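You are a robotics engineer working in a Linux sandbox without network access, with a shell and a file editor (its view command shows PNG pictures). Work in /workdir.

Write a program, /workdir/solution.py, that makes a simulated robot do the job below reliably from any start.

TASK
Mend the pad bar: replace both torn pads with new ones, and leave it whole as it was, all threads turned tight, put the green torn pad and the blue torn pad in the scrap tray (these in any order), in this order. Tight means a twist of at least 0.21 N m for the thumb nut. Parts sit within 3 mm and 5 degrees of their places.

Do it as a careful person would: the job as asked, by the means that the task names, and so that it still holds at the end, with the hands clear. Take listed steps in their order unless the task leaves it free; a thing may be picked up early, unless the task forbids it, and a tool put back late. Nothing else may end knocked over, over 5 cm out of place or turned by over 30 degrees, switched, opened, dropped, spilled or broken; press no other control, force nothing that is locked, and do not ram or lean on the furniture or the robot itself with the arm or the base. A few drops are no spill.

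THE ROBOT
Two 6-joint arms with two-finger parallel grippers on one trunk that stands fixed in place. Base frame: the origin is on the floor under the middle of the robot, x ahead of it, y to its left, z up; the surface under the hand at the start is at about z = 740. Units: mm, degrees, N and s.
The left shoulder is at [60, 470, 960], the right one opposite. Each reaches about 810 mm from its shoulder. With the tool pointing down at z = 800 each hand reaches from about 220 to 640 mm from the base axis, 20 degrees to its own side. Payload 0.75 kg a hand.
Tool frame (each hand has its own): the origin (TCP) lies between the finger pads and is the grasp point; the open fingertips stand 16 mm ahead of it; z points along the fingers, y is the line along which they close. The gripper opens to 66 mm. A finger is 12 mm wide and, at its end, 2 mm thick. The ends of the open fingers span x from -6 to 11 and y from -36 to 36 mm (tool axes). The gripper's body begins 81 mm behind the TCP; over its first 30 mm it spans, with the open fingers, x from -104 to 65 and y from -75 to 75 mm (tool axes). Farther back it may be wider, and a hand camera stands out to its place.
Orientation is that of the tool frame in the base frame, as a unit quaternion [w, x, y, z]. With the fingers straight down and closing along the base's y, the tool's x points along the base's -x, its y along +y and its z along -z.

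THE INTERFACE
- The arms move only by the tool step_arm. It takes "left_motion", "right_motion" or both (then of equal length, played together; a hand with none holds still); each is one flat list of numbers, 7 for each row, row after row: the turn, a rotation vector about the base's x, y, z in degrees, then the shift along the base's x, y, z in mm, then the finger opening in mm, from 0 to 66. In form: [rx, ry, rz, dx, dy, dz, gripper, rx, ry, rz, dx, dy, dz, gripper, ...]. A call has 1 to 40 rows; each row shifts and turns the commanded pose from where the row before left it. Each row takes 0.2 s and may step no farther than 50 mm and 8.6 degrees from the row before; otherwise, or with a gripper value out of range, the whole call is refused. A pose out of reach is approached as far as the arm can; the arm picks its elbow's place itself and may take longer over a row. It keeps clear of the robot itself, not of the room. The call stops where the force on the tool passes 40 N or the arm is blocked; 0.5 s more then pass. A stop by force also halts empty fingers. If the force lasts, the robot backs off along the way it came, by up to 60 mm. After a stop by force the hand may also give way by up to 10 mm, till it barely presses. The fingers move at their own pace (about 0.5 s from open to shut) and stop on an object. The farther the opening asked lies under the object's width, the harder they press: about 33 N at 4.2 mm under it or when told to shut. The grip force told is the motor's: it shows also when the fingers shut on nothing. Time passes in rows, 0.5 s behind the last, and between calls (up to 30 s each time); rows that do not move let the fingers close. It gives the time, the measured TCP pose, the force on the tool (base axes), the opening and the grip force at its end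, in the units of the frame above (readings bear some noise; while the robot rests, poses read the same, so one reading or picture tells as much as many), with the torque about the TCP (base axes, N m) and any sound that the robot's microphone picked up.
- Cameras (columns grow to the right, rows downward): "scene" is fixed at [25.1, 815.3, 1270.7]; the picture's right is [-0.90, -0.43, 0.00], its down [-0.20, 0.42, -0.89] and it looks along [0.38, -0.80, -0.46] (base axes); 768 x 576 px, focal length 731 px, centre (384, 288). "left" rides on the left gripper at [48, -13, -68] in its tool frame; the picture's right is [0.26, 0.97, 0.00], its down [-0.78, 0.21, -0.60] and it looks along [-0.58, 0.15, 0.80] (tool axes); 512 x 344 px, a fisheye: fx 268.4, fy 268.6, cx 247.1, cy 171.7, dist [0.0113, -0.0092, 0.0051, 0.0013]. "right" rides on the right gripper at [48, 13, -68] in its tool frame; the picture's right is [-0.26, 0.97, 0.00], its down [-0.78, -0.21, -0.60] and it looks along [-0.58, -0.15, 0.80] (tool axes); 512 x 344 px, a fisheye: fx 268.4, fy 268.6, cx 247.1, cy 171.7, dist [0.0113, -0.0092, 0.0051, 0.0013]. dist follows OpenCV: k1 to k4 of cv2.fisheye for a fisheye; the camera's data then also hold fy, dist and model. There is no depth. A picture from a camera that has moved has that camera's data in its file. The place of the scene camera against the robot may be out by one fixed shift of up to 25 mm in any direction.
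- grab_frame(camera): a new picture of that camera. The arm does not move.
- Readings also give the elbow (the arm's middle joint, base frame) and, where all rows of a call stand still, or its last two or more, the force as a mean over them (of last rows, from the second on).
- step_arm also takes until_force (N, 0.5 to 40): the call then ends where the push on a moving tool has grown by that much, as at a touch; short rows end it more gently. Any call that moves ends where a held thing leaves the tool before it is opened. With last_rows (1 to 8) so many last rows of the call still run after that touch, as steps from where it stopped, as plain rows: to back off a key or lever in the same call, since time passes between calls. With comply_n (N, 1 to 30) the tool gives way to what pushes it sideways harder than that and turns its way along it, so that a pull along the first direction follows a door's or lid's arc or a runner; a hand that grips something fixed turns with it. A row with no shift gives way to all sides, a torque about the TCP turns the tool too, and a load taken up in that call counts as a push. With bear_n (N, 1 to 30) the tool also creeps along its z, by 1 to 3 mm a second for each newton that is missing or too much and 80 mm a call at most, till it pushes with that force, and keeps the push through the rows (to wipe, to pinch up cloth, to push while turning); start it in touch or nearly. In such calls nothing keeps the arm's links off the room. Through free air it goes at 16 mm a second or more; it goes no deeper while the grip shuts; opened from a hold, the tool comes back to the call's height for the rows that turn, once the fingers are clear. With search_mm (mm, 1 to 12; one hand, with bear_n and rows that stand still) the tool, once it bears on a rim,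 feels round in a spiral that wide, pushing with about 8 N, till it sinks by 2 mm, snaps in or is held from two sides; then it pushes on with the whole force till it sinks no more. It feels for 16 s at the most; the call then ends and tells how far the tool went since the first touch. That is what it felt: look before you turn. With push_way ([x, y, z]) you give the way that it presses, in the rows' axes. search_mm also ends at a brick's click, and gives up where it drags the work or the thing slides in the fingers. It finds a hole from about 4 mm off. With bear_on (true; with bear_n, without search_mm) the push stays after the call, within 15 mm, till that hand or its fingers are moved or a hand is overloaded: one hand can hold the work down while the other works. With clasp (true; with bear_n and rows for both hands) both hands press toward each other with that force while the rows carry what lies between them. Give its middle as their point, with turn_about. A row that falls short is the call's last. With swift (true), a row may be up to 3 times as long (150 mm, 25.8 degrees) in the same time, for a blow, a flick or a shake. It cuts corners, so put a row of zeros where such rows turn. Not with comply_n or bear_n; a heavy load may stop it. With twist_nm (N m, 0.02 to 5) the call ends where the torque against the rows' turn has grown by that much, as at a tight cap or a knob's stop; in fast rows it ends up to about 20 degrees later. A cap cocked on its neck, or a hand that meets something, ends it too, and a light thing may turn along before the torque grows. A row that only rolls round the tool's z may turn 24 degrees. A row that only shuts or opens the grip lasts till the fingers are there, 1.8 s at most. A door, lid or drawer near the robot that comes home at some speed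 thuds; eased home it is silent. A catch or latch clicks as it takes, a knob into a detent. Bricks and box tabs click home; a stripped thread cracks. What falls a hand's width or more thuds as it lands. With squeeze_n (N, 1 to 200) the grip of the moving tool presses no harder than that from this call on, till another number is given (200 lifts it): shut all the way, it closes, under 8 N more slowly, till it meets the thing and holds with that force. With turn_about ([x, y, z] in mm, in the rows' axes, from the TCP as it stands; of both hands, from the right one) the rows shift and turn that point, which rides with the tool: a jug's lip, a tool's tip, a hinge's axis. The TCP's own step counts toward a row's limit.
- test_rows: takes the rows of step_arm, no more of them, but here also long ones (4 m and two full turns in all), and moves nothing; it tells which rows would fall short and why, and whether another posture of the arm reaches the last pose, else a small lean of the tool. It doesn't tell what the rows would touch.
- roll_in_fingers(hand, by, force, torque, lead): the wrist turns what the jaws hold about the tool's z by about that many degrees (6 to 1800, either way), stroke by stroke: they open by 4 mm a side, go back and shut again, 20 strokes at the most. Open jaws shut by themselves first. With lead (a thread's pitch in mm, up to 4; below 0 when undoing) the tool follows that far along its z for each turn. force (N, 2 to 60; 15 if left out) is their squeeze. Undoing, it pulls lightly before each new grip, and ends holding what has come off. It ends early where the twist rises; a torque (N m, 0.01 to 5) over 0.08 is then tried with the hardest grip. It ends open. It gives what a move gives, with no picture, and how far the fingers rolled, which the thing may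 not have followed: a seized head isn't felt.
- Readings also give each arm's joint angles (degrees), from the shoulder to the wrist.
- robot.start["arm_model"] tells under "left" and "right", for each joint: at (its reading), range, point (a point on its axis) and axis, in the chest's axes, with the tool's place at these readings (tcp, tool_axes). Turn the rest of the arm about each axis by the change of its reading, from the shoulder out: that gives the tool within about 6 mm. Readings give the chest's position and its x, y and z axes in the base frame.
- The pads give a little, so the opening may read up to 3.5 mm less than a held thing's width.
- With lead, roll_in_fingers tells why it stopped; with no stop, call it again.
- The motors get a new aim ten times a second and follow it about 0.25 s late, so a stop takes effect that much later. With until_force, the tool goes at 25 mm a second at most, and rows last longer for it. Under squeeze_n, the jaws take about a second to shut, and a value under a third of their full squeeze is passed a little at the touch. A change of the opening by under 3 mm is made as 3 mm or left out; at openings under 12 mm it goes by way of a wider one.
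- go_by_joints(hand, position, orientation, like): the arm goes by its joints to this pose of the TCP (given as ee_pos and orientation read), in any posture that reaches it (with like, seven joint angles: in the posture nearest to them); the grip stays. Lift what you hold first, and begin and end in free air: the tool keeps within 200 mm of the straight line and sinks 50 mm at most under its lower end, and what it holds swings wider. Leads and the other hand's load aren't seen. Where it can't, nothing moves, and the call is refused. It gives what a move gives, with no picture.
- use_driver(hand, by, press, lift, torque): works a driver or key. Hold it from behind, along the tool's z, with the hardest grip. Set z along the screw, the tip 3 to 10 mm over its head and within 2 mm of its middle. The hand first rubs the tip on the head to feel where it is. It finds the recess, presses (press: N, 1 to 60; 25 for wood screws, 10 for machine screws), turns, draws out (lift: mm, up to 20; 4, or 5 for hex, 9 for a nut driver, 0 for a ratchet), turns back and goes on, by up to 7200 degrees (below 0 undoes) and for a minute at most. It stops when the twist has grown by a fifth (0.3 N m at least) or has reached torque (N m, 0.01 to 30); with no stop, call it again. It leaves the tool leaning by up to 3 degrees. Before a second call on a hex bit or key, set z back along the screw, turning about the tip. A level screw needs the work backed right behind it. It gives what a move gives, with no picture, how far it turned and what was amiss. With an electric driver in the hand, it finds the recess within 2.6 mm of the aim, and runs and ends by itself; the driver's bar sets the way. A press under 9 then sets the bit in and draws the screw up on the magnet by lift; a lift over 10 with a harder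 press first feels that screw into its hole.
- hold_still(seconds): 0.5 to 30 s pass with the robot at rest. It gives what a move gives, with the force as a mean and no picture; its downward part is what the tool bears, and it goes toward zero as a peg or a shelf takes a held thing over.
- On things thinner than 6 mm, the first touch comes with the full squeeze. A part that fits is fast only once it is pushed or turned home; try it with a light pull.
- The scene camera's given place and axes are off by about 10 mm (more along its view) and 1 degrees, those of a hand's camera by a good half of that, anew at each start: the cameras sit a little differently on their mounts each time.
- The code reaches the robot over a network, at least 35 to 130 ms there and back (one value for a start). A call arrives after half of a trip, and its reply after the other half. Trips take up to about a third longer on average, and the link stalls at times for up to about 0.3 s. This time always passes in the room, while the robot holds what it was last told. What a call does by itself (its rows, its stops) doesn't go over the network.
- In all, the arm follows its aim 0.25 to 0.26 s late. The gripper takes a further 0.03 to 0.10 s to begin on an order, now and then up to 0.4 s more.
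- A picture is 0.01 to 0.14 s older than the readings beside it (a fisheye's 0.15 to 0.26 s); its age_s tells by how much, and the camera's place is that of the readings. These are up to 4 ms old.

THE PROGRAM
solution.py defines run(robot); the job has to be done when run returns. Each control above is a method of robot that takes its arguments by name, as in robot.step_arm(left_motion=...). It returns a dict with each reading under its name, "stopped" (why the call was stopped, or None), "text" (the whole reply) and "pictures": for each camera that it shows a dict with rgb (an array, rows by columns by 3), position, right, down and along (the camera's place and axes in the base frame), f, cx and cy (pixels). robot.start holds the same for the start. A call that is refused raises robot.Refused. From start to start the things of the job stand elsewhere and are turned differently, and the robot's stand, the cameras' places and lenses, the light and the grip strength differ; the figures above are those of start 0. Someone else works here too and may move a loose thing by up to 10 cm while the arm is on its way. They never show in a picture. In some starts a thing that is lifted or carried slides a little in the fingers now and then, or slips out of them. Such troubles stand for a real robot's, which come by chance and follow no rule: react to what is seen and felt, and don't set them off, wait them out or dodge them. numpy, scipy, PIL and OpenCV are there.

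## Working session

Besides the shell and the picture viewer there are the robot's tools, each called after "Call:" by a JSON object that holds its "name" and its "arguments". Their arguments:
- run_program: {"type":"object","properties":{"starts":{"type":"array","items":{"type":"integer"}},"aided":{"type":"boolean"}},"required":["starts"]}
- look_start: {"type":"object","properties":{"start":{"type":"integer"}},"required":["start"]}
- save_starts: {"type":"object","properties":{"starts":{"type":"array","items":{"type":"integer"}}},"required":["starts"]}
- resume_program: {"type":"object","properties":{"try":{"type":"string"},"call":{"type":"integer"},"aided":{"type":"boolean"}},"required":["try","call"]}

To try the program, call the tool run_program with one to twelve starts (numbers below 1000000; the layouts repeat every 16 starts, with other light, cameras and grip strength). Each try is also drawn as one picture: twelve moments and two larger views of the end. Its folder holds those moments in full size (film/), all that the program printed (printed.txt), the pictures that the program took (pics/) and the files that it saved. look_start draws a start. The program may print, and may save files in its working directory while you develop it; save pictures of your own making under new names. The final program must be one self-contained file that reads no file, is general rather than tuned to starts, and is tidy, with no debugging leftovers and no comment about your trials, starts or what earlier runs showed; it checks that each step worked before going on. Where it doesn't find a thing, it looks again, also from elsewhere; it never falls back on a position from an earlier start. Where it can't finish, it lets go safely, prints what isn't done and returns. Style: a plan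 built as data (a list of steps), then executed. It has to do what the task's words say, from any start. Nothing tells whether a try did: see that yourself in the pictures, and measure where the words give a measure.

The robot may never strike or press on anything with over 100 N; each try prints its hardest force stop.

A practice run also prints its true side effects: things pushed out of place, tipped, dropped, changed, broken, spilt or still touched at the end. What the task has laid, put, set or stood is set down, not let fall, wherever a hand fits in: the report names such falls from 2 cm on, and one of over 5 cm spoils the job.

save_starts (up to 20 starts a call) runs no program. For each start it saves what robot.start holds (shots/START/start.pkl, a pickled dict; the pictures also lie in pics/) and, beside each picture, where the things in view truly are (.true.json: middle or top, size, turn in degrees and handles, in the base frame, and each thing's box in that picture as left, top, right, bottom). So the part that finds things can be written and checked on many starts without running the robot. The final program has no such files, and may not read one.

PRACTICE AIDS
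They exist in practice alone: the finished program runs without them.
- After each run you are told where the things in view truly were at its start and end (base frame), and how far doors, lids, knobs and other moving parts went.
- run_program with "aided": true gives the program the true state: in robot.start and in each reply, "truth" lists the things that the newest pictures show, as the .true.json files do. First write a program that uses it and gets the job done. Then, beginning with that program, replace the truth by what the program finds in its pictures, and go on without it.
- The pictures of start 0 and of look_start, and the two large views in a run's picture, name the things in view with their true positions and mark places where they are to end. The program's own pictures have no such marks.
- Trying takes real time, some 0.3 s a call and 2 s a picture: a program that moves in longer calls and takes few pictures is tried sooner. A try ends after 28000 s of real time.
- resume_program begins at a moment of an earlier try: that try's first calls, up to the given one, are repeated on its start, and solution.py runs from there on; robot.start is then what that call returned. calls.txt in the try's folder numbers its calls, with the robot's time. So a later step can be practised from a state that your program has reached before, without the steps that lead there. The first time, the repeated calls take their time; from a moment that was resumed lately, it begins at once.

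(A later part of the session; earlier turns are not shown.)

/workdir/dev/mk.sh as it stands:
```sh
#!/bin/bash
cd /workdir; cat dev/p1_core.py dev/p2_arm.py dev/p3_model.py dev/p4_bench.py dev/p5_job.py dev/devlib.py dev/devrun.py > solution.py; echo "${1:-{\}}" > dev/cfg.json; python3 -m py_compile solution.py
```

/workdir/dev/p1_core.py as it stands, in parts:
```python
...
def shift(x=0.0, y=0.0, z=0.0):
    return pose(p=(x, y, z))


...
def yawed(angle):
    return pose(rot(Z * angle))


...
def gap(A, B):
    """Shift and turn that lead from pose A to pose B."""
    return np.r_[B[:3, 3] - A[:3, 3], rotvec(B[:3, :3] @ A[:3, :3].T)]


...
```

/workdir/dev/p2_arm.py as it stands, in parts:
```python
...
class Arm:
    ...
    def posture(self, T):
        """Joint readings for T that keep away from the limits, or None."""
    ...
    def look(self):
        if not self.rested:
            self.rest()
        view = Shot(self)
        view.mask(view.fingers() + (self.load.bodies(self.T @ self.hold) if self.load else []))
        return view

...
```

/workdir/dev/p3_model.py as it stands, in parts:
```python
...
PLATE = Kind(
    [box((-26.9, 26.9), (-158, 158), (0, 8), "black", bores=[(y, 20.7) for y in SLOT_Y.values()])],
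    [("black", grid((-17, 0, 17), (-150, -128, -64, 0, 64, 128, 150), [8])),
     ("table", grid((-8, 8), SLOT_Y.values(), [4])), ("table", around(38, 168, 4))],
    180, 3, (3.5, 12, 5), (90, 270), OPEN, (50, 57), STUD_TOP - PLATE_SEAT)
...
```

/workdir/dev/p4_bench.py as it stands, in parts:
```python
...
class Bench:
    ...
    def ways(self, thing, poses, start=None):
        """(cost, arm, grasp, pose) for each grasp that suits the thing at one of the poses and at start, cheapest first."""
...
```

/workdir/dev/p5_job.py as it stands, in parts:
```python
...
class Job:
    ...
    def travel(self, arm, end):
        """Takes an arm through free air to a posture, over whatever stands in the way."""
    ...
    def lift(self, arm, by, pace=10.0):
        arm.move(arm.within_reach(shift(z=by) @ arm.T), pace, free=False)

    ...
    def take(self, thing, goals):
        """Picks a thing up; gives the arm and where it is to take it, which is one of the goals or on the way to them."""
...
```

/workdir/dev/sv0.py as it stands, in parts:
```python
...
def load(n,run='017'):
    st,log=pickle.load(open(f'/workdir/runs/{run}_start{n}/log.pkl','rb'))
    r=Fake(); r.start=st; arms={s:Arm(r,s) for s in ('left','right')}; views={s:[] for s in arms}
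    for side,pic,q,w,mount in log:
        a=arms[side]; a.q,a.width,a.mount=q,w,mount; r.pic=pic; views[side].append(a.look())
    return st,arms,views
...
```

```bash
cd /workdir; cat dev/p5_job.py
```

```text
# ---------------------------------------------------------------- the work

REST = np.array([9, -8, 132, 0, 70, 8.0])
LOOKOUTS = np.array([(5, -14, 118, 0, 61, 0), (15, -9, 112, 0, 87, 0), (30, -1, 104, 0, 68, 0),
                     (50, -5, 108, 0, 87, 0), (68, 21, 72, 0, 96, 0), (52, 21, 73, 0, 81, 0)], float)
TIGHT = .55  # N m as the wrist reads it, its own friction included


class Job:
    """The steps of the plan. Each one raises Trouble unless it has worked, and can then be tried again."""

    def __init__(self, robot):
        self.arms = [Arm(robot, side) for side in ("left", "right")]
        self.bench = Bench(self.arms)
        self.things = self.bench.things
        self.out = []  # the arms that are not at rest

    def note(self, *what):
        pass

    # ---- getting about

    def travel(self, arm, end):
        """Takes an arm through free air to a posture, over whatever stands in the way."""
        def room(postures):
            return self.bench.room(np.vstack([arm.extent(arm.true_pose(q)) for q in postures]))

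        if end is not REST:
            self.retire(*(other for other in self.arms if other is not arm))
            self.out = [arm]
        ends = [(q, arm.true_pose(q)) for q in (arm.q, end)]
        wanted = min(room([arm.q]), room([end]), 14) - 2
        for z in np.arange(max(T[2, 3] for _, T in ends), 1090, 15):
            stops = [arm.q, *(arm.solve(arm.within_reach(shift(z=z - T[2, 3]) @ T), q) for q, T in ends), end]
            path = []
            for a, b, pace in zip(stops, stops[1:], (25, 35, 18)):
                step = gap(arm.forward(a), arm.forward(b))
                rows = int(max(norm(step[:3]) / pace, abs(b - a).max() / 7) + .97)
                path += list(np.linspace(a, b, rows + 1)[1:]) + [b] * (rows > 0)
            if not path or room(path) > wanted:
                return arm.follow(path + [end])
        raise Trouble(f"the {arm.side} arm has no free way")

    def retire(self, *arms):
        for arm in arms:
            if arm in self.out:
                self.travel(arm, REST)
                self.out.remove(arm)

    def hover(self, arm, hand, height):
        """Goes to a free pose about so high over the hand's pose."""
        for z in range(int(height), 260, 10):
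            T = arm.within_reach(shift(z=z) @ hand)
            q = arm.posture(T)
            if q is not None and self.bench.room(arm.extent(T)) > 4:
                return self.travel(arm, q)
        raise Trouble(f"the {arm.side} hand finds no room over {hand[:3, 3].round()}")

    def lift(self, arm, by, pace=10.0):
        arm.move(arm.within_reach(shift(z=by) @ arm.T), pace, free=False)

    # ---- looking

    def look(self, arm):
        """Takes a picture, and learns from it where the hand is and how its load sits in it."""
        view = arm.look()
        if arm.load:
            spread = [3, .7, 4, 1.5, 1.5 if arm.load.kind is SPACER else 4, 10 if arm.load.kind is NUT else 3]
            T = self.bench.refit(arm.load, view, view.hand @ arm.hold, spread, view.hand[:3, :3])
            if T is None:
                raise Trouble(f"the {arm.load.name} is not in the fingers as it should be")
            self.note("hold", arm.load.name, gap(arm.hold, inv(view.hand) @ T))
            arm.hold = inv(view.hand) @ T
        self.bench.localise(view)
        return view

    def sweep(self, arm):
        views = []
        for posture in LOOKOUTS:
            self.travel(arm, posture)
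            views.append(arm.look())
        return views

    def peer(self, arm, point, height, turn):
        """Looks at a point from above, with the hand turned so far from straight ahead."""
        self.hover(arm, shift(*point) @ yawed(heading(point - arm.shoulder) + turn) @ pose(DOWN), height)
        return self.look(arm)

    def locate(self, thing, view):
        """Finds a thing that stands on the table: in the picture, else round where it was, else anywhere."""
        if self.bench.find(thing, [view], 25) or self.bench.find(thing, [view], 140):
            return
        for turn in (0, -60, 60):
            if self.bench.find(thing, [self.peer(view.arm, thing.T[:3, 3], 170, turn)], 160):
                return
        if not self.bench.find(thing, [view for arm in self.arms for view in self.sweep(arm)]):
            raise Trouble(f"the {thing.name} is nowhere to be seen")

    def check_seat(self, thing, view, height=0.0):
        """Measures a part that is in the bar, so far over its seat; gives how far off it is, or None if unseen."""
        seat = shift(z=height) @ self.bench.seat(thing)
        T = shift(*seat[:3, 3] - thing.T[:3, 3]) @ thing.T
        T = self.bench.refit(thing, view, T, [1, 1, 3, 2, 2, 10 if thing.kind is NUT else 1])
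        if T is None:
            return None
        thing.T = shift(*T[:2, 3], seat[2, 3]) @ yawed(heading(T[:3, 0]))
        self.note("seat", thing.name, T[:3, 3] - seat[:3, 3], tilt(T))
        return T[:3, 3] - seat[:3, 3]

    def survey(self):
        """Calibrates each hand's camera, ties each arm to the bar and finds all loose things."""
        self.out = list(self.arms)
        self.retire(*self.arms)
        views = []
        for arm in self.arms:
            if not arm.calibrate_camera():
                raise Trouble(f"the {arm.side} camera does not see its fingers")
            own = self.sweep(arm)
            if not self.bench.align(own):
                raise Trouble(f"the {arm.side} camera does not find the bar")
            views += own
            if not self.bench.find(self.things["leaflet"], views):
                raise Trouble("the leaflet is nowhere to be seen")
            for y, height, turn in ((0, 190, 0), (60, 140, 70), (-60, 140, -70)):
                views.append(self.peer(arm, apply(self.bench.bar.T, (0, y + 40 * arm.outward, 0)), height, turn))
        for name in ("tray", "new green pad", "new blue pad"):
            if not self.bench.find(self.things[name], views):
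                raise Trouble(f"the {name} is nowhere to be seen")
        self.bench.map_floor(views)

    # ---- taking and putting

    def pinch(self, arm, thing):
        arm.grip(0)
        if not thing.kind.width[0] < arm.width < thing.kind.width[1]:
            raise Trouble(f"the fingers did not close on the {thing.name}")

    def descend(self, arm, thing, hand):
        """Brings the open fingers down round the thing."""
        arm.grip(self.bench.opening(thing, thing.T))
        arm.approach(shift(z=min(thing.kind.height - thing.kind.pinch[2], 18) + 20 - thing.kind.pinch[1]) @ hand, 2)
        arm.move(hand, 4, free=False)
        arm.approach(hand, 1.5, 2, 4)

    def take(self, thing, goals):
        """Picks a thing up; gives the arm and where it is to take it, which is one of the goals or on the way to them."""
        for _ in range(5):
            arm, G, end = self.bench.route(thing, goals(thing))
            was = thing.T
            self.hover(arm, was @ G, 50)
            view = self.look(arm)
            if not thing.seated:
                self.locate(thing, view)
            elif self.check_seat(thing, view) is None:
                self.note("unseen")
            moved = gap(was, thing.T)
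            if norm(moved[:3]) < 8 and norm(moved[3:]) < 6 and (view.q == arm.q).all():
                break
        else:
            raise Trouble(f"the {thing.name} does not stay where it is seen")
        self.descend(arm, thing, thing.T @ G)
        self.note("take", thing.name, arm.side, gap(thing.T @ G, arm.T))
        self.pinch(arm, thing)
        self.pull(arm, thing)
        return arm, end

    def pull(self, arm, thing):
        """Lifts what the fingers have closed on straight up, till it is free."""
        start = arm.T
        arm.load, arm.hold = thing, inv(start) @ thing.T
        thing.seated = thing.firm = False
        arm.move(shift(z=self.bench.rise(thing, thing.T)) @ start, 4, free=False)
        self.lift(arm, 15)
        self.look(arm)

    def release(self, arm):
        thing = arm.load
        T = arm.T @ arm.hold
        arm.grip(self.bench.opening(thing, thing.T))
        arm.load, thing.T = None, shift(*T[:2, 3], thing.T[2, 3]) @ yawed(heading(T[:3, 0]))
        arm.move(shift(z=15) @ arm.T, 5, free=False)
        self.lift(arm, 35)

    def upright(self, arm, goal):
        """The hand's pose that has its load at goal; a round load may keep any turn that it has in the fingers."""
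        return goal @ inv(arm.hold)

    def set_down(self, arm, goal):
        thing = arm.load
        self.hover(arm, goal @ inv(arm.hold), 35)
        self.look(arm)
        hand = goal @ inv(arm.hold)
        arm.approach(shift(z=8) @ hand, 2.5)
        arm.move(shift(z=-2.5) @ hand, 2.5, free=False)
        self.note("down", thing.name, gap(hand, arm.T), arm.force)
        thing.T = goal
        self.release(arm)

    def bring(self, thing, goals):
        """Picks a thing up in a grasp that reaches one of the goals, passing it over the table if need be."""
        for _ in range(4):
            arm, end = self.take(thing, goals)
            if any(np.allclose(end, goal, atol=3) for goal in goals(thing)) and end[2, 3] > TABLE_Z:
                return arm, end
            self.set_down(arm, end)
            self.locate(thing, self.look(arm))
        raise Trouble(f"the {thing.name} cannot be brought any nearer")

    def insert(self, arm, goal):
        """Lowers the load into its seat, lifting it and aiming anew whenever it lands on a rim."""
        thing, entry = arm.load, arm.load.kind.entry
        rests = THREAD if thing.kind is NUT else 0
        goal = shift(z=rests) @ goal
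        self.hover(arm, goal @ inv(arm.hold), max(entry + 15, 40))
        for attempt in range(16):
            if attempt % 4 == 0:
                self.look(arm)
            hand = goal @ inv(arm.hold)
            arm.approach(shift(z=entry + 3) @ hand, .6, 4)
            before = gap(hand, arm.T)
            arm.move(shift(z=max(entry - 8, -4)) @ hand, 2, free=False)
            self.note("insert", thing.name, before, gap(hand, arm.T), arm.force)
            if arm.p[2] - hand[2, 3] < entry - 2:
                arm.move(shift(z=-4) @ hand, 4, free=False)
                self.note("   in", gap(hand, arm.T), arm.force)
                if arm.p[2] - hand[2, 3] < 1.5:
                    thing.T = goal
                    self.release(arm)
                    thing.seated = True
                    return
            arm.move(shift(z=entry + 12) @ hand, 4, free=False)
        raise Trouble(f"the {thing.name} does not go in")

    # ---- nuts

    def strokes(self, nut, way, height):
        """Grips a nut on its stud again and again; yields the arm and a function that turns it by up to one stroke.

        The way is 1 to undo it and -1 to do it up; height() is how far over its seat it is to be gripped.
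        """
        arm, lean, low, arc = self.bench.sweep(nut)
        seat = self.bench.seat(nut)[:3, 3]
        first, last = (low, low + arc)[::way]

        def hand(yaw):
            return shift(*seat + Z * height()) @ NUT.grasp(yaw, lean)

        def turn(start, end):
            if lean:
                count = int(abs(end - start) / 7.5) + 1
                arm.follow(arm.postures([hand(yaw) for yaw in np.linspace(start, end, count + 1)[1:]]), free=False)
            else:
                arm.roll(end - start)

        self.hover(arm, hand(first + way * 30), 45)
        if self.check_seat(nut, self.look(arm), nut.T[2, 3] - seat[2]) is None:
            raise Trouble(f"the {nut.name} is not on its stud")
        yaw = first + way * (way * (heading(nut.T[:3, 0]) + 30 - first) % 60)
        nut.firm = False
        self.descend(arm, nut, hand(yaw))
        while True:
            self.pinch(arm, nut)
            yield arm, turn, yaw, last
            arm.grip(NUT.opening)
            turn(last, first)
            yaw = first
            arm.approach(hand(yaw), 2, 2)

    def unscrew(self, nut):
        turned, full = 0, THREAD / PITCH * 360
        for arm, turn, start, end in self.strokes(nut, 1, lambda: np.interp(turned, (0, full), (-4, THREAD))):
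            turn(start, end)
            turned += end - start
            self.note("undo", turned, arm.width, arm.p - self.bench.seat(nut)[:3, 3], arm.torque)
            if turned > full:
                before = arm.T
                arm.move(shift(z=8) @ before, 2, free=False)
                self.note("pull", arm.p - before[:3, 3], arm.force)
                if arm.p[2] - before[2, 3] > 3:
                    break
            if turned > 2 * full:
                raise Trouble(f"the {nut.name} does not come off")
        nut.T = shift(*self.bench.seat(nut)[:2, 3], arm.p[2] - 19.6) @ yawed(heading(arm.T[:3, 1]) - 120)
        self.pull(arm, nut)
        self.set_aside(arm)

    def set_aside(self, arm):
        thing = arm.load
        _, spot = self.bench.spot(arm, thing, inv(arm.hold))
        if spot is None:
            raise Trouble(f"there is no place for the {thing.name}")
        self.set_down(arm, spot)
        self.locate(thing, self.look(arm))

    def tighten(self, nut):
        turned, full = 0, THREAD / PITCH * 360
        for arm, turn, yaw, end in self.strokes(nut, -1, lambda: np.interp(turned, (0, full), (THREAD - 4, -4))):
            torques = []
            while yaw > end + 1 and arm.torque < TIGHT:
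                step = min(6 if arm.torque > .3 else 20, yaw - end)
                turn(yaw, yaw - step)
                yaw, turned = yaw - step, turned + step
                torques.append(arm.torque)
            self.note("tighten", turned, arm.width, arm.p - self.bench.seat(nut)[:3, 3], np.array(torques))
            if arm.torque >= TIGHT:
                break
            if turned > 2 * full:
                raise Trouble(f"the {nut.name} does not get tight")
        arm.grip(NUT.opening)
        arm.move(shift(z=20) @ arm.T, 5, free=False)
        self.lift(arm, 30)
        self.check_seat(nut, self.look(arm))

    # ---- the steps

    def remove(self, thing):
        arm, end = self.take(thing, lambda _: [])
        self.set_down(arm, end)
        self.locate(thing, self.look(arm))

    def fit(self, thing):
        arm, end = self.bring(thing, self.bench.seats)
        self.insert(arm, end)
        self.check_seat(thing, self.look(arm), THREAD if thing.kind is NUT else 0)
        thing.firm = thing.kind not in (NUT, SPACER)

    def scrap(self, thing):
        arm, end = self.bring(thing, self.bench.tray_places)
        self.set_down(arm, end)

    def withdraw(self):
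        self.retire(*self.arms)


PLAN = [
    ("survey",),
    ("unscrew", "left nut"), ("remove", "left spacer"), ("unscrew", "right nut"), ("remove", "right spacer"),
    ("remove", "plate"),
    ("remove", "torn green pad"), ("remove", "torn blue pad"),
    ("fit", "new blue pad"), ("fit", "new green pad"),
    ("fit", "plate"), ("fit", "left spacer"), ("fit", "right spacer"),
    ("fit", "right nut"), ("tighten", "right nut"), ("fit", "left nut"), ("tighten", "left nut"),
    ("scrap", "torn green pad"), ("scrap", "torn blue pad"),
    ("withdraw",),
]
```

```bash
cd /workdir; cat dev/devlib.py dev/devrun.py dev/off.py dev/sh.py dev/a1.py dev/x1.py dev/pl0.py
```

```text
import pickle, time
np.set_printoptions(precision=2, suppress=True, linewidth=200)
def draw(view, bodies, others=(), k=2):
    im = cv2.resize(np.ascontiguousarray(view.rgb[..., ::-1]), None, fx=k, fy=k, interpolation=cv2.INTER_CUBIC)
    if bodies:
        for u in view.pixel(visible_edges(view, list(bodies), list(others), 3)[0]):
            cv2.circle(im, tuple(np.rint((u + .5) * k - .5).astype(int)), 1, (255, 0, 255), -1)
    return im
class Spy:
    def __init__(s, robot, n=0): s.r = robot; s.n = n; s.start = robot.start; s.Refused = robot.Refused; s.last = None; s.truth = robot.start.get('truth'); s.t = robot.start.get('t', 0)
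    def __getattr__(s, name):
        def call(**k):
            s.n += 1; r = getattr(s.r, name)(**k); s.last = r
            if name == 'grab_frame': s.truth = r.get('truth'); s.picture = r['pictures'][k['camera']]
            else: s.t = r.get('t', s.t)
            return r
        return call
def brief(r,side='left'):
    return ' | '.join(l for l in r['text'].split('\n') if not l.startswith(('right_' if side=='left' else 'left_','chest')) and 'elbow' not in l and 'orient' not in l and 'joint' not in l)
def true_bar(robot):
    bar=np.array([t for t in robot.start['truth'] if t['name']=='clamp plate'][0]['centre']); B=shift(bar[0],bar[1],740)
    things=all_things()
    return B,[b for t in things.values() if t.seat is not None and not t.name.startswith('new') for b in t.bodies(B@t.seat)]
import os, json, traceback
def state_of(job,n,step):
    arms=[{**{k:v for k,v in a.__dict__.items() if k not in('robot','load')},'load':a.load and a.load.name} for a in job.arms]
    things={k:{x:y for x,y in t.__dict__.items() if x not in('kind','seat')} for k,t in job.things.items()}
    return dict(arms=arms,things=things,floor=job.bench.floor,out=[a.side for a in job.out],n=n,step=step)
def restore(robot,st):
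    job=Job.__new__(Job); job.arms=[]
    for d in st['arms']:
        a=Arm.__new__(Arm); a.__dict__.update(d); a.robot=robot; job.arms.append(a)
    job.bench=Bench(job.arms); job.things=job.bench.things; job.bench.floor=st['floor']
    for k,d in st['things'].items(): job.things[k].__dict__.update(d)
    for a in job.arms: a.load=a.load and job.things[a.load]
    job.out=[a for a in job.arms if a.side in st['out']]
    return job
def run(robot):
    cfg=json.load(open('/workdir/dev/cfg.json'))
    robot=Spy(robot); logf=open('log.txt','w'); shots=[]
    def log(*a):
        print('%4d %5.0f'%(robot.n,robot.t),*[('%.2f'%x if isinstance(x,float) else x) for x in a],file=logf,flush=True)
    Job.note=lambda s,*a: log(*a)
    Bench.note=lambda s,w,t,score,fit: log('   ',w,t.name,'%.2f'%score,fit.found,'%.2f'%fit.share,fit.x)
    loc=Arm.localise
    def localise(arm,view,*a):
        r=loc(arm,view,*a); log('    localise',arm.side,r); return r
    Arm.localise=localise
    look=Arm.look
    def look2(arm):
        v=look(arm); k=len(shots); shots.append(robot.n)
        pickle.dump(dict(pic=robot.picture,truth=robot.truth,side=arm.side,state=state_of(job,robot.n,i)),open(f'shot{robot.n:04d}.pkl','wb')); return v
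    Arm.look=look2
    if cfg.get('resume') and robot.start.get('t',0)>0:
        st=pickle.load(open(cfg['resume'],'rb')); st=st.get('state',st); job=restore(robot,st); robot.n=st['n']; first=st['step']
    else: job=Job(robot); first=0
    t0=time.time(); i=first
    if cfg.get('exec'): exec(open(cfg['exec']).read(),{**globals(),**locals()}); return
    for i in range(first,min(cfg.get('last',99),len(PLAN))):
        pickle.dump(state_of(job,robot.n,i),open(f'step{i}.pkl','wb')); log('=====',i,*PLAN[i])
        try:
            if 'perform' in globals():
                if not perform(job,PLAN[i]): print('FAILED',i,PLAN[i],robot.n); break
            else: getattr(job,PLAN[i][0])(*[job.things[n] for n in PLAN[i][1:]])
        except Exception as e:
            log(traceback.format_exc()); print('FAILED',i,PLAN[i],robot.n,repr(e)); break
    else: i+=1; pickle.dump(state_of(job,robot.n,i),open(f'step{i}.pkl','wb'))
    print('steps',i,'real %.0f s'%(time.time()-t0))
import os,sys
for f in ("p1_core","p2_arm","p3_model","p4_bench","p5_job","devlib"): exec(open(f'/workdir/dev/{f}.py').read())
def ortho(view,F,xs,ys,z,k=8,grid=5):
    x=np.arange(xs[1],xs[0],-1/k); y=np.arange(ys[1],ys[0],-1/k)
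    P=np.dstack([*np.meshgrid(x,y,indexing='ij'),np.full((len(x),len(y)),z)])
    u=view.pixel(apply(F,P)).astype(np.float32)
    im=cv2.remap(np.ascontiguousarray(view.rgb[...,::-1]),u,None,cv2.INTER_CUBIC)
    im=(255*(im/255.)**.6).astype(np.uint8)
    for gx in range(int(np.ceil(xs[0]/grid))*grid,int(xs[1])+1,grid):
        for gy in range(int(np.ceil(ys[0]/grid))*grid,int(ys[1])+1,grid):
            cv2.circle(im,(int((ys[1]-gy)*k),int((xs[1]-gx)*k)),2 if gx==0 or gy==0 else 1,(0,0,255),-1)
    return im
def fingers(T,w): return [b for s in (1,-1) for b in placed(FINGERS[s],T@shift(y=s*w/2))]
exec(open('/workdir/dev/off.py').read()); exec(open('/workdir/dev/devrun.py').read())
import glob
class Fake:
    def grab_frame(s,camera): return {'pictures':{camera:s.pic}}
def shot(path):
    d=pickle.load(open(path,'rb')); r=Fake(); r.pic=d['pic']; job=restore(r,d['state'])
    a=[a for a in job.arms if a.side==d['side']][0]; a.rested=True
    return job,a,a.look(),d['truth']
def world(job,run):
    for f in sorted(glob.glob(run+'/shot*.pkl')):
        for t in pickle.load(open(f,'rb'))['truth'] or []:
            if t['name']=='clamp plate': return shift(*t['centre'][:2],740)@inv(job.bench.bar.T)
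TN={'plate':'clamp plate','spacer':'steel spacer','nut':'thumb nut'}
def true_of(thing,T,truth):
    name=TN.get(thing.name.split()[-1],'torn pad' if 'torn' in thing.name else 'silicone pad')
    c=apply(T,Z*thing.kind.height/2); ts=[t for t in truth if t['name']==name and 'centre' in t]
    if not ts: return None
    t=min(ts,key=lambda t:norm(t['centre']-c)); return c-t['centre'],t
exec(open('/workdir/dev/sh.py').read())
run=sys.argv[1]; W=None
for f in sorted(glob.glob(run+'/shot*.pkl')):
    d=pickle.load(open(f,'rb'))
    if not any(a['load'] for a in d['state']['arms']): continue
    job,a,v,truth=shot(f); W=world(job,run) if W is None else W
    T0=W@v.hand@a.hold; a.look=lambda:v
    try: job.look(a)
    except Trouble as e: print(e)
    T=W@v.hand@a.hold; r=true_of(a.load,T,truth)
    if r: print(f[-8:-4],a.load.name,'prior',true_of(a.load,T0,truth)[0],'%.1f'%tilt(T0),'fit',r[0],'%.1f'%tilt(T),'true tilt',r[1]['tilt'],'w',a.width)
a=job.arms[0]; th=job.things['plate']
PLATE.pinch=(1.5,3,5)
a,end=job.take(th,lambda t:[])
job.lift(a,30); q0=a.q.copy(); q1=a.posture(shift(-60,260,0)@yawed(0)@a.T)
try:
  for k in range(14):
    job.travel(a,q0 if k%2 else q1); h=a.hold; job.look(a); print(k,robot.t,gap(h,a.hold),a.width,a.force)
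except Trouble as e: print(e, a.p)
exec(open('/workdir/dev/off.py').read())
import json,glob
class Fake: pass
def layout(n):
    r=Fake(); r.start=pickle.load(open(f'/workdir/shots/{n}/start.pkl','rb'))
    b=Bench([Arm(r,s) for s in ('left','right')]); tr={}
    for f in glob.glob(f'/workdir/shots/{n}/pics/*.true.json'):
        for t in json.load(open(f))['things']:
            c=t.get('centre') or t.get('top'); tr[t['name'],c[0],c[1],c[2]>775]=t['yaw']
    B=[shift(x,y,740) for (nm,x,y,_) in tr if nm=='clamp plate'][0]
    for t in b.things.values():
        if t.seat is not None and not t.name.startswith('new'): t.T,t.seated=B@t.seat,True
    pads=[shift(x,y,740)@yawed(v) for (nm,x,y,hi),v in tr.items() if nm=='silicone pad' and not hi]
    b.things['tray'].T=[shift(x,y,740)@yawed(v) for (nm,x,y,hi),v in tr.items() if nm=='scrap tray'][0]
    b.things['leaflet'].T=[shift(x,y,740)@yawed(v+90) for (nm,x,y,hi),v in tr.items() if 'leaflet' in nm]+[shift(B[0,3]+290,B[1,3],740)]; b.things['leaflet'].T=b.things['leaflet'].T[0]
    c=plane(*AREA,CELL); b.floor=((c[...,0]>200)&(c[...,0]<800)&(c[...,1]>-440)&(c[...,1]<650)).astype(np.uint8)
    return b,pads
def describe(arm,G,T0,T1):
    h=T0@G; return '%s lean%+d span%d>%d (%d,%d)'%(arm.side[0],np.degrees(np.arctan2(-G[2,0],-G[2,2])),norm(arm.span(h)),norm(arm.span(T1@G)),*T1[:2,3])
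ims=[]
for n in map(int,sys.argv[1].split(',')):
  for flip in (1,-1)[:int(sys.argv[2])]:
    b,pads=layout(n); th=b.things; t0=time.time(); out=[]
    th['new green pad'].T,th['new blue pad'].T=pads[::flip]
    def bring(name,goals):
        t=th[name]; o=[]
        for k in range(4):
            g=goals(t); arm,G,T=b.route(t,g); o.append(describe(arm,G,t.T,T)); t.T=T; t.seated=False
            if not g or any(T is x for x in g): break
        out.append(name+': '+' + '.join(o))
    try:
        for s in STUD_Y:
            t=th[s+' nut']; arm,lean,low,arc=b.sweep(t); G=NUT.grasp(30,lean); t.T=b.seat(t)@yawed(low+arc-30); T=b.spot(arm,t,G)[1]; out.append(f'{s} nut arc{arc} '+describe(arm,G,t.T,T)); t.T=T; t.seated=False
        for name in ('left spacer','right spacer','plate','torn green pad','torn blue pad'): bring(name,lambda t:[])
        ims.append((b.floor*100+b.footprints(b.standing())*100)[::-1,::-1])
        for name in ('new green pad','new blue pad','plate','left spacer','right spacer','left nut','right nut'): bring(name,b.seats); th[name].seated=True
        for name in ('torn green pad','torn blue pad'): bring(name,b.tray_places)
    except Trouble as e: out.append('FAIL '+str(e))
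    print(n,'%.0fs'%(time.time()-t0),' | '.join(o for o in out if len(sys.argv)>3 or 'FAIL' in o or ' + ' in o or 'lean+0' not in o))
while len(ims)%4: ims.append(ims[0]*0)
cv2.imwrite('/tmp/m.png',np.vstack([np.hstack(ims[i:i+4]) for i in range(0,len(ims),4)]))
```

```bash
cd /workdir; cat > dev/x1.py <<'E'
a=job.arms[0]; th=job.things['plate']
PLATE.pinch=(1.5,3,5)
def route(thing,goals):
    c,arm,G,T=next(job.bench.ways(thing,[thing.T])); return arm,G,T
job.bench.route=route
a,end=job.take(th,lambda t:[])
job.lift(a,30); q0=a.q.copy(); q1=a.posture(shift(-60,260,0)@yawed(0)@a.T)
try:
  for k in range(14):
    job.travel(a,q0 if k%2 else q1); h=a.hold; job.look(a); print(k,robot.t,gap(h,a.hold),a.width,a.force)
except Trouble as e: print(e, a.p)
E
dev/mk.sh '{"resume":"/workdir/runs/018_start31/step5.pkl","exec":"/workdir/dev/x1.py"}'; ls runs | tail; python3 - <<'E'
import pickle
d=pickle.load(open('/workdir/runs/018_start28/shot0261.pkl','rb'))
for t in d['truth']: print(t)
E
```

```text
017_start20
017_start21
017_start22
017_start23
018_start28
018_start31
019_start31
020_start31
021_start31
022_start31
{'name': 'silicone pad', 'centre': [255.0, 72.0, 763.0], 'size': [48.0, 48.0, 46.0], 'yaw': -86.0, 'tilt': 0, 'foot_top_z': [740.0, 786.0]}
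{'name': 'silicone pad', 'centre': [385.0, 232.0, 783.0], 'size': [48.0, 48.0, 46.0], 'yaw': -90.0, 'tilt': 0, 'foot_top_z': [760.0, 806.0]}
{'name': 'silicone pad', 'centre': [385.0, 168.0, 783.0], 'size': [48.0, 48.0, 46.0], 'yaw': -90.0, 'tilt': 0, 'foot_top_z': [760.0, 806.0]}
{'name': 'silicone pad', 'centre': [354.0, -103.0, 763.0], 'size': [48.0, 48.0, 46.0], 'yaw': -65.0, 'tilt': 0, 'foot_top_z': [740.0, 786.0]}
{'name': 'clamp plate', 'centre': [410.0, 560.0, 744.0], 'size': [316.0, 54.0, 8.0], 'yaw': 15.0, 'tilt': 0, 'foot_top_z': [740.0, 748.0]}
{'name': 'steel spacer', 'centre': [488.0, 302.0, 752.0], 'size': [18.0, 17.0, 24.0], 'yaw': -90.0, 'tilt': 0, 'foot_top_z': [740.0, 764.0]}
{'name': 'steel spacer', 'centre': [269.0, 195.0, 752.0], 'size': [18.0, 17.0, 24.0], 'yaw': -91.0, 'tilt': 0, 'foot_top_z': [740.0, 764.0]}
{'name': 'thumb nut', 'centre': [389.0, 456.0, 749.0], 'size': [31.0, 31.0, 19.0], 'yaw': 39.0, 'tilt': 0, 'foot_top_z': [740.0, 759.0]}
{'name': 'thumb nut', 'centre': [480.0, 181.0, 749.0], 'size': [31.0, 31.0, 19.0], 'yaw': 24.0, 'tilt': 0, 'foot_top_z': [740.0, 759.0]}
{'name': 'torn pad', 'centre': [381.0, 297.0, 809.0], 'size': [48.0, 48.0, 46.0], 'yaw': -90.0, 'tilt': 1, 'foot_top_z': [785.0, 833.0]}
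{'name': 'torn pad', 'centre': [385.0, 104.0, 783.0], 'size': [48.0, 48.0, 46.0], 'yaw': -90.0, 'tilt': 0, 'foot_top_z': [760.0, 806.0]}
{'name': 'scrap tray', 'top': [460.0, -125.0, 744.0], 'size': [164.0, 114.0], 'yaw': -90.0}
{'name': 'pad bar leaflet', 'centre': [654.0, 307.0, 873.0], 'size': [420.0, 193.0, 265.0], 'yaw': -74.0, 'tilt': 0, 'foot_top_z': [740.0, 1005.0]}
{'name': 'scrap tray', 'centre': [460.0, -125.0, 755.0], 'size': [170.0, 120.0, 30.0], 'yaw': -90.0, 'tilt': 0, 'foot_top_z': [740.0, 770.0]}
```

Call:
{"name": "resume_program", "arguments": {"try": "018_start31", "call": 228, "aided": true}}

```text
start 31: the program crashed; ended at 416 s after 9 calls; force stops 1, the hardest at 54 N; side effects: none; picture: runs/023_start31/film.png
truly, at the start (base frame, mm): silicone pad middle [253.0, -99.0, 763.0], turned -2.0 degrees; silicone pad middle [385.0, 132.0, 783.0], turned -90.0 degrees; silicone pad middle [385.0, 68.0, 783.0], turned -90.0 degrees; silicone pad middle [298.0, 130.0, 763.0], turned -94.0 degrees; clamp plate middle [385.0, 100.0, 776.0], turned -90.0 degrees; steel spacer middle [385.0, 242.0, 792.0], turned -90.0 degrees; steel spacer middle [385.0, -42.0, 792.0], turned -90.0 degrees; thumb nut middle [385.0, 242.0, 813.0], turned -90.0 degrees; thumb nut middle [385.0, -42.0, 813.0], turned -90.0 degrees; torn pad middle [385.0, 196.0, 783.0], turned -90.0 degrees; torn pad middle [385.0, 4.0, 783.0], turned -90.0 degrees; scrap tray top [460.0, -225.0, 744.0], turned -90.0 degrees; scrap tray middle [460.0, -225.0, 755.0], turned -90.0 degrees; pad bar leaflet middle [602.0, 115.0, 873.0], turned -81.0 degrees
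truly, at the end (base frame, mm): silicone pad middle [253.0, -99.0, 763.0], turned -2.0 degrees; silicone pad middle [385.0, 132.0, 783.0], turned -90.0 degrees; silicone pad middle [385.0, 68.0, 783.0], turned -90.0 degrees; silicone pad middle [298.0, 130.0, 763.0], turned -94.0 degrees; clamp plate middle [385.0, 100.0, 776.0], turned -90.0 degrees; steel spacer middle [278.0, 234.0, 752.0], turned -90.0 degrees; steel spacer middle [251.0, -204.0, 752.0], turned -89.0 degrees; thumb nut middle [328.0, -176.0, 749.0], turned 23.0 degrees; torn pad middle [385.0, 196.0, 783.0], turned -90.0 degrees; torn pad middle [385.0, 4.0, 783.0], turned -90.0 degrees; scrap tray top [460.0, -225.0, 744.0], turned -90.0 degrees; pad bar leaflet middle [602.0, 115.0, 873.0], turned -81.0 degrees; scrap tray middle [460.0, -225.0, 755.0], turned -90.0 degrees
Traceback (most recent call last):
  File "solution.py", line 1440, in run
    if cfg.get('exec'): exec(open(cfg['exec']).read(),{**globals(),**locals()}); return
                        ~~~~^^^^^^^^^^^^^^^^^^^^^^^^^^^^^^^^^^^^^^^^^^^^^^^^^^^
  File "<string>", line 6, in <module>
  File "solution.py", line 1199, in take
    self.pull(arm, thing)
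    ~~~~~~~~~^^^^^^^^^^^^
  File "solution.py", line 1207, in pull
    arm.move(shift(z=self.bench.rise(thing, thing.T)) @ start, 4, free=False)
    ~~~~~~~~^^^^^^^^^^^^^^^^^^^^^^^^^^^^^^^^^^^^^^^^^^^^^^^^^^^^^^^^^^^^^^^^^
  File "solution.py", line 662, in move
    self.follow(self.line(T, pace), **options)
    ~~~~~~~~~~~^^^^^^^^^^^^^^^^^^^^^^^^^^^^^^^
  File "solution.py", line 635, in follow
    self.send(commands, **options)
    ~~~~~~~~~^^^^^^^^^^^^^^^^^^^^^
  File "solution.py", line 616, in send
    raise Trouble(f"the {self.side} arm was {reply['stopped']}")
<run_path>.Trouble: the left arm was stopped in row 9 (left hand): the force on the tool passed its limit at 54 N (the readings are from after the stop); the commanded pose is now the measured one
```

```bash
cd /workdir; cat runs/023_start31/log.txt; tail -12 runs/023_start31/calls.txt | cut -c1-400; cat runs/021_start31/printed.txt | head -30; cat runs/020_start31/printed.txt | head -30
```

```text
 232   407     localise left 0.46
 232   407     refit plate 0.00 252 0.85 [ 0.08 -0.83  0.21  0.34  0.3  -0.02]
 232   407 seat plate [ 0.06 -0.8   0.21] 0.45
 235   412 take plate left [ 0.4   0.82 -1.02 -0.08 -0.05  0.15]
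226 396.4 s step_arm
227 397.4 s step_arm
228 397.4 s grab_frame
229 401.1 s step_arm
230 405.8 s step_arm
231 406.6 s step_arm
232 406.7 s grab_frame
233 408.3 s step_arm
234 410.7 s step_arm
235 412.5 s step_arm
236 413.7 s step_arm
237 416.1 s step_arm
0 out [ 1.3  -0.03 -0.42  1.13 -0.11 -0.03] 53.5
0 back [-0.05  0.   -0.16  0.83  0.21 -0.03] 53.5
1 out [ 0.06 -0.01  0.13 -0.63 -0.2   0.02] 53.5
1 back [ 0.03  0.01 -0.08  0.51  0.19 -0.03] 53.5
2 out [-0.11 -0.    2.65 -0.57 -0.18 -0.03] 53.5
2 back [-0.71 -0.24 -0.22 -0.44  0.4  -0.14] 53.5
3 out [ 0.66  0.23  0.31  0.15 -0.41  0.14] 53.5
the left arm was stopped in row 36 (left hand): the held thing left the tool; the commanded pose is now the measured one [386.29  81.82 846.84] , 0.01]
left_width: 0.0
left_finger_force: 25.8
left_joint angles: [48.9, 35.4, 0.0, 78.7, 1.7, 65.7, -39.9]
left_elbow: [206.1, 301.9, 1169.8]
right_ee_pos: [273.7, -436.8, 902.0]
right_orientation: [-0.122, -0.005, 0.992, -0.021]
right_force: [0.8, 0.6, -0.3]
right_moment: [-0.02, 0.0, 0.03]
right_width: 36.4
right_finger_force: 0.0
right_joint angles: [9.1, -7.8, 0.0, 132.3, -0.3, 69.8, 8.6]
right_elbow: [78.0, -467.1, 1264.7]
left joints allow a turn about the tool's z of: [130.0, -210.0]
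chest position: [0.1, -0.1, 959.8]
chest axes: [[1.0, 0.0, 0.0], [0.0, 1.0, 0.0], [0.0, 0.0, 1.0]]
stopped in row 36 (left hand): the held thing left the tool; the commanded pose is now the measured one
[375. 425. 740.] 93.00913931148426
29
0 [387.42  81.16 928.55] 3.0 53.5 None [-0.9  1.7 -3.1] [386.0, 100.0, 916.0] [386.94  85.16 915.64] 3
4 [413.79 157.5  963.59] 21.0 53.5 None [-5.9  4.8 -5.9] [415.0, 174.0, 951.0] [412.29 161.14 950.65] 2
8 [423.05 299.23 968.9 ] 57.0 53.5 None [ 5.4 -0.7 -2.8] [430.0, 313.0, 956.0] [419.99 301.42 955.91] 1
12 [377.21 424.52 961.  ] 93.0 53.5 None [ 3.4 -0.3 -4.2] [390.0, 438.0, 948.0] [373.77 424.66 947.92] 1
16 [386.57 426.28 906.98] 93.0 53.5 None [ 2.6 -1.1 -2.2] [400.0, 439.0, 894.0] [383.06 426.36 893.92] 1
20 [387.85 426.19 839.33] 93.0 53.5 None [ 1.3 -0.3 -3.9] [400.0, 439.0, 827.0] [384.34 426.29 826.27] 1
24 [378.52 426.1  791.05] 93.0 53.5 None [ 2.4 -0.3 -4.7] [391.0, 439.0, 779.0] [375.07 426.19 777.97] 1
28 [380.76 425.41 792.3 ] 93.0 53.5 None [ 1.3 -0.4 -4.1] [392.0, 439.0, 780.0] [377.37 425.44 779.21] 1
```

View /workdir/runs/023_start31/film.png

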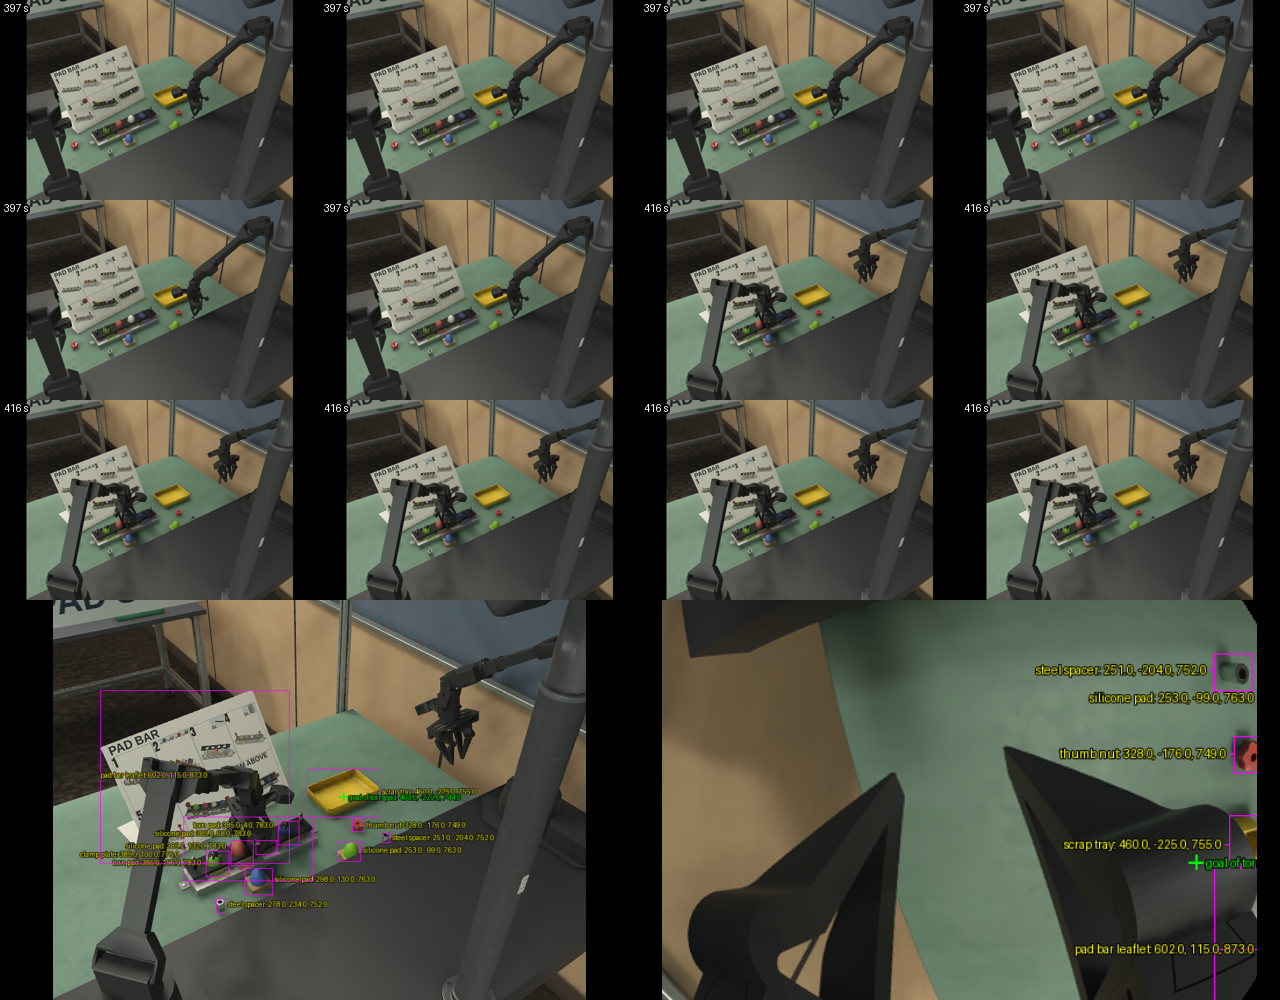

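```bash
cd /workdir; cat > dev/x1.py <<'E'
a=job.arms[0]; th=job.things['plate']
PLATE.pinch=(1.5,6.5,3)
def route(thing,goals):
    c,arm,G,T=next(job.bench.ways(thing,[thing.T])); return arm,G,T
job.bench.route=route
a,end=job.take(th,lambda t:[])
job.lift(a,30); q0=a.q.copy(); q1=a.posture(shift(-60,260,0)@yawed(0)@a.T)
try:
  for k in range(24):
    job.travel(a,q0 if k%2 else q1); h=a.hold; job.look(a); print(k,robot.t,gap(h,a.hold),a.hold[:3,3],a.width,a.force)
except Trouble as e: print(e, a.p)
E
dev/mk.sh '{"resume":"/workdir/runs/018_start31/step5.pkl","exec":"/workdir/dev/x1.py"}'
```

```text
(no output)
```

Call:
{"name": "resume_program", "arguments": {"try": "018_start31", "call": 228, "aided": true}}

```text
start 31: the program ran to its end; ended at 444 s after 28 calls; force stops 0; side effects: none; picture: runs/024_start31/film.png
truly, at the start (base frame, mm): silicone pad middle [253.0, -99.0, 763.0], turned -2.0 degrees; silicone pad middle [385.0, 132.0, 783.0], turned -90.0 degrees; silicone pad middle [385.0, 68.0, 783.0], turned -90.0 degrees; silicone pad middle [298.0, 130.0, 763.0], turned -94.0 degrees; clamp plate middle [385.0, 100.0, 776.0], turned -90.0 degrees; steel spacer middle [385.0, 242.0, 792.0], turned -90.0 degrees; steel spacer middle [385.0, -42.0, 792.0], turned -90.0 degrees; thumb nut middle [385.0, 242.0, 813.0], turned -90.0 degrees; thumb nut middle [385.0, -42.0, 813.0], turned -90.0 degrees; torn pad middle [385.0, 196.0, 783.0], turned -90.0 degrees; torn pad middle [385.0, 4.0, 783.0], turned -90.0 degrees; scrap tray top [460.0, -225.0, 744.0], turned -90.0 degrees; scrap tray middle [460.0, -225.0, 755.0], turned -90.0 degrees; pad bar leaflet middle [602.0, 115.0, 873.0], turned -81.0 degrees
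truly, at the end (base frame, mm): silicone pad middle [253.0, -99.0, 763.0], turned -2.0 degrees; silicone pad middle [385.0, 132.0, 783.0], turned -90.0 degrees; silicone pad middle [385.0, 68.0, 783.0], turned -90.0 degrees; silicone pad middle [298.0, 130.0, 763.0], turned -94.0 degrees; clamp plate middle [329.0, 366.0, 744.0], turned -101.0 degrees; steel spacer middle [266.0, 235.0, 752.0], turned -97.0 degrees; steel spacer middle [251.0, -204.0, 752.0], turned -89.0 degrees; thumb nut middle [404.0, 347.0, 749.0], turned 25.0 degrees; thumb nut middle [328.0, -176.0, 749.0], turned 23.0 degrees; torn pad middle [385.0, 196.0, 783.0], turned -90.0 degrees; torn pad middle [385.0, 4.0, 783.0], turned -90.0 degrees; scrap tray top [460.0, -225.0, 744.0], turned -90.0 degrees; scrap tray middle [460.0, -225.0, 755.0], turned -90.0 degrees; pad bar leaflet middle [602.0, 115.0, 873.0], turned -81.0 degrees
0 428.3 [-1.2  -0.09  4.2  -1.21  0.21 -0.1 ] [ 0.68  0.04 13.18] 53.5 [ 0.4  0.8 -3.9]
1 432.6 [ 1.25  0.02 -0.34  1.34  0.05  0.  ] [ 1.93  0.06 12.85] 53.5 [-5.8  5.1 -1.4]
2 436.4 [-1.14 -0.01  0.36 -1.32 -0.03  0.01] [ 0.79  0.05 13.21] 53.5 [ 2.5 -0.3 -4.3]
3 440.2 [ 0.44 -0.01 -0.11  0.47  0.05 -0.  ] [ 1.22  0.04 13.1 ] 53.5 [-9.4 10.4 -2.2]
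the left arm was stopped in row 12 (left hand): the held thing left the tool; the commanded pose is now the measured one [322.54 346.53 861.21]
```

```bash
cd /workdir; cat > dev/x1.py <<'E'
th=job.things['new blue pad']
a,end=job.take(th,lambda t:[])
job.lift(a,60); q0=a.q.copy(); q1=a.posture(shift(20,260,0)@yawed(0)@a.T)
try:
  for k in range(24):
    job.travel(a,q0 if k%2 else q1); h=a.hold; job.look(a); print(k,robot.t,gap(h,a.hold),a.hold[:3,3],a.width,a.force)
except Trouble as e: print(e, a.p)
E
dev/mk.sh '{"resume":"/workdir/runs/018_start31/step5.pkl","exec":"/workdir/dev/x1.py"}'
```

```text
(no output)
```

Call:
{"name": "resume_program", "arguments": {"try": "018_start31", "call": 228, "aided": true}}

```text
start 31: the program ran to its end; ended at 461 s after 39 calls; force stops 0; side effects: none; picture: runs/025_start31/film.png
truly, at the start (base frame, mm): silicone pad middle [253.0, -99.0, 763.0], turned -2.0 degrees; silicone pad middle [385.0, 132.0, 783.0], turned -90.0 degrees; silicone pad middle [385.0, 68.0, 783.0], turned -90.0 degrees; silicone pad middle [298.0, 130.0, 763.0], turned -94.0 degrees; clamp plate middle [385.0, 100.0, 776.0], turned -90.0 degrees; steel spacer middle [385.0, 242.0, 792.0], turned -90.0 degrees; steel spacer middle [385.0, -42.0, 792.0], turned -90.0 degrees; thumb nut middle [385.0, 242.0, 813.0], turned -90.0 degrees; thumb nut middle [385.0, -42.0, 813.0], turned -90.0 degrees; torn pad middle [385.0, 196.0, 783.0], turned -90.0 degrees; torn pad middle [385.0, 4.0, 783.0], turned -90.0 degrees; scrap tray top [460.0, -225.0, 744.0], turned -90.0 degrees; scrap tray middle [460.0, -225.0, 755.0], turned -90.0 degrees; pad bar leaflet middle [602.0, 115.0, 873.0], turned -81.0 degrees
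truly, at the end (base frame, mm): silicone pad middle [253.0, -99.0, 763.0], turned -2.0 degrees; silicone pad middle [385.0, 132.0, 783.0], turned -90.0 degrees; silicone pad middle [385.0, 68.0, 783.0], turned -90.0 degrees; silicone pad middle [345.0, 332.0, 763.0], turned -106.0 degrees; clamp plate middle [385.0, 100.0, 776.0], turned -90.0 degrees; steel spacer middle [278.0, 234.0, 752.0], turned -90.0 degrees; steel spacer middle [251.0, -204.0, 752.0], turned -89.0 degrees; thumb nut middle [404.0, 347.0, 749.0], turned 25.0 degrees; thumb nut middle [328.0, -176.0, 749.0], turned 23.0 degrees; torn pad middle [385.0, 196.0, 783.0], turned -90.0 degrees; torn pad middle [385.0, 4.0, 783.0], turned -90.0 degrees; scrap tray top [460.0, -225.0, 744.0], turned -90.0 degrees; scrap tray middle [460.0, -225.0, 755.0], turned -90.0 degrees; pad bar leaflet middle [602.0, 115.0, 873.0], turned -81.0 degrees
0 426.3 [ 0.08 -0.07 -0.69 -0.07 -0.2   0.07] [ 3.72  0.06 22.16] 45.0 [-2.6  2.3 -1.7]
1 430.8 [-0.08  0.11  0.67  0.3   0.35  0.05] [ 3.64  0.17 22.82] 45.0 [-3.7  5.7 -1.1]
2 435.0 [-0.16  0.05  5.21 -0.64 -0.29 -0.14] [ 3.47  0.22 28.03] 45.0 [-3.9  0.1 -1.9]
3 439.6 [-0.12 -0.08  0.7   0.74  0.16  0.13] [ 3.35  0.14 28.73] 45.0 [-3.   2.4 -0.2]
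4 444.1 [ 0.11  0.07 -0.71 -0.66 -0.2  -0.09] [ 3.46  0.2  28.02] 45.0 [ 2.5 -0.5 -2.5]
5 448.6 [-0.13 -0.11  0.68  0.79  0.1   0.13] [ 3.33  0.09 28.7 ] 45.0 [-3.1  2.1  0.4]
6 453.3 [ 0.13  0.11 -0.66 -0.83  0.   -0.1 ] [ 3.46  0.21 28.04] 45.0 [-3.2  1.5 -1.2]
7 457.8 [-0.11 -0.07  0.59  0.66  0.06  0.1 ] [ 3.35  0.14 28.63] 45.0 [ 0.2 -0.9 -0.3]
the left arm was stopped in row 10 (left hand): the held thing left the tool; the commanded pose is now the measured one [324.54 368.02 847.73]
```

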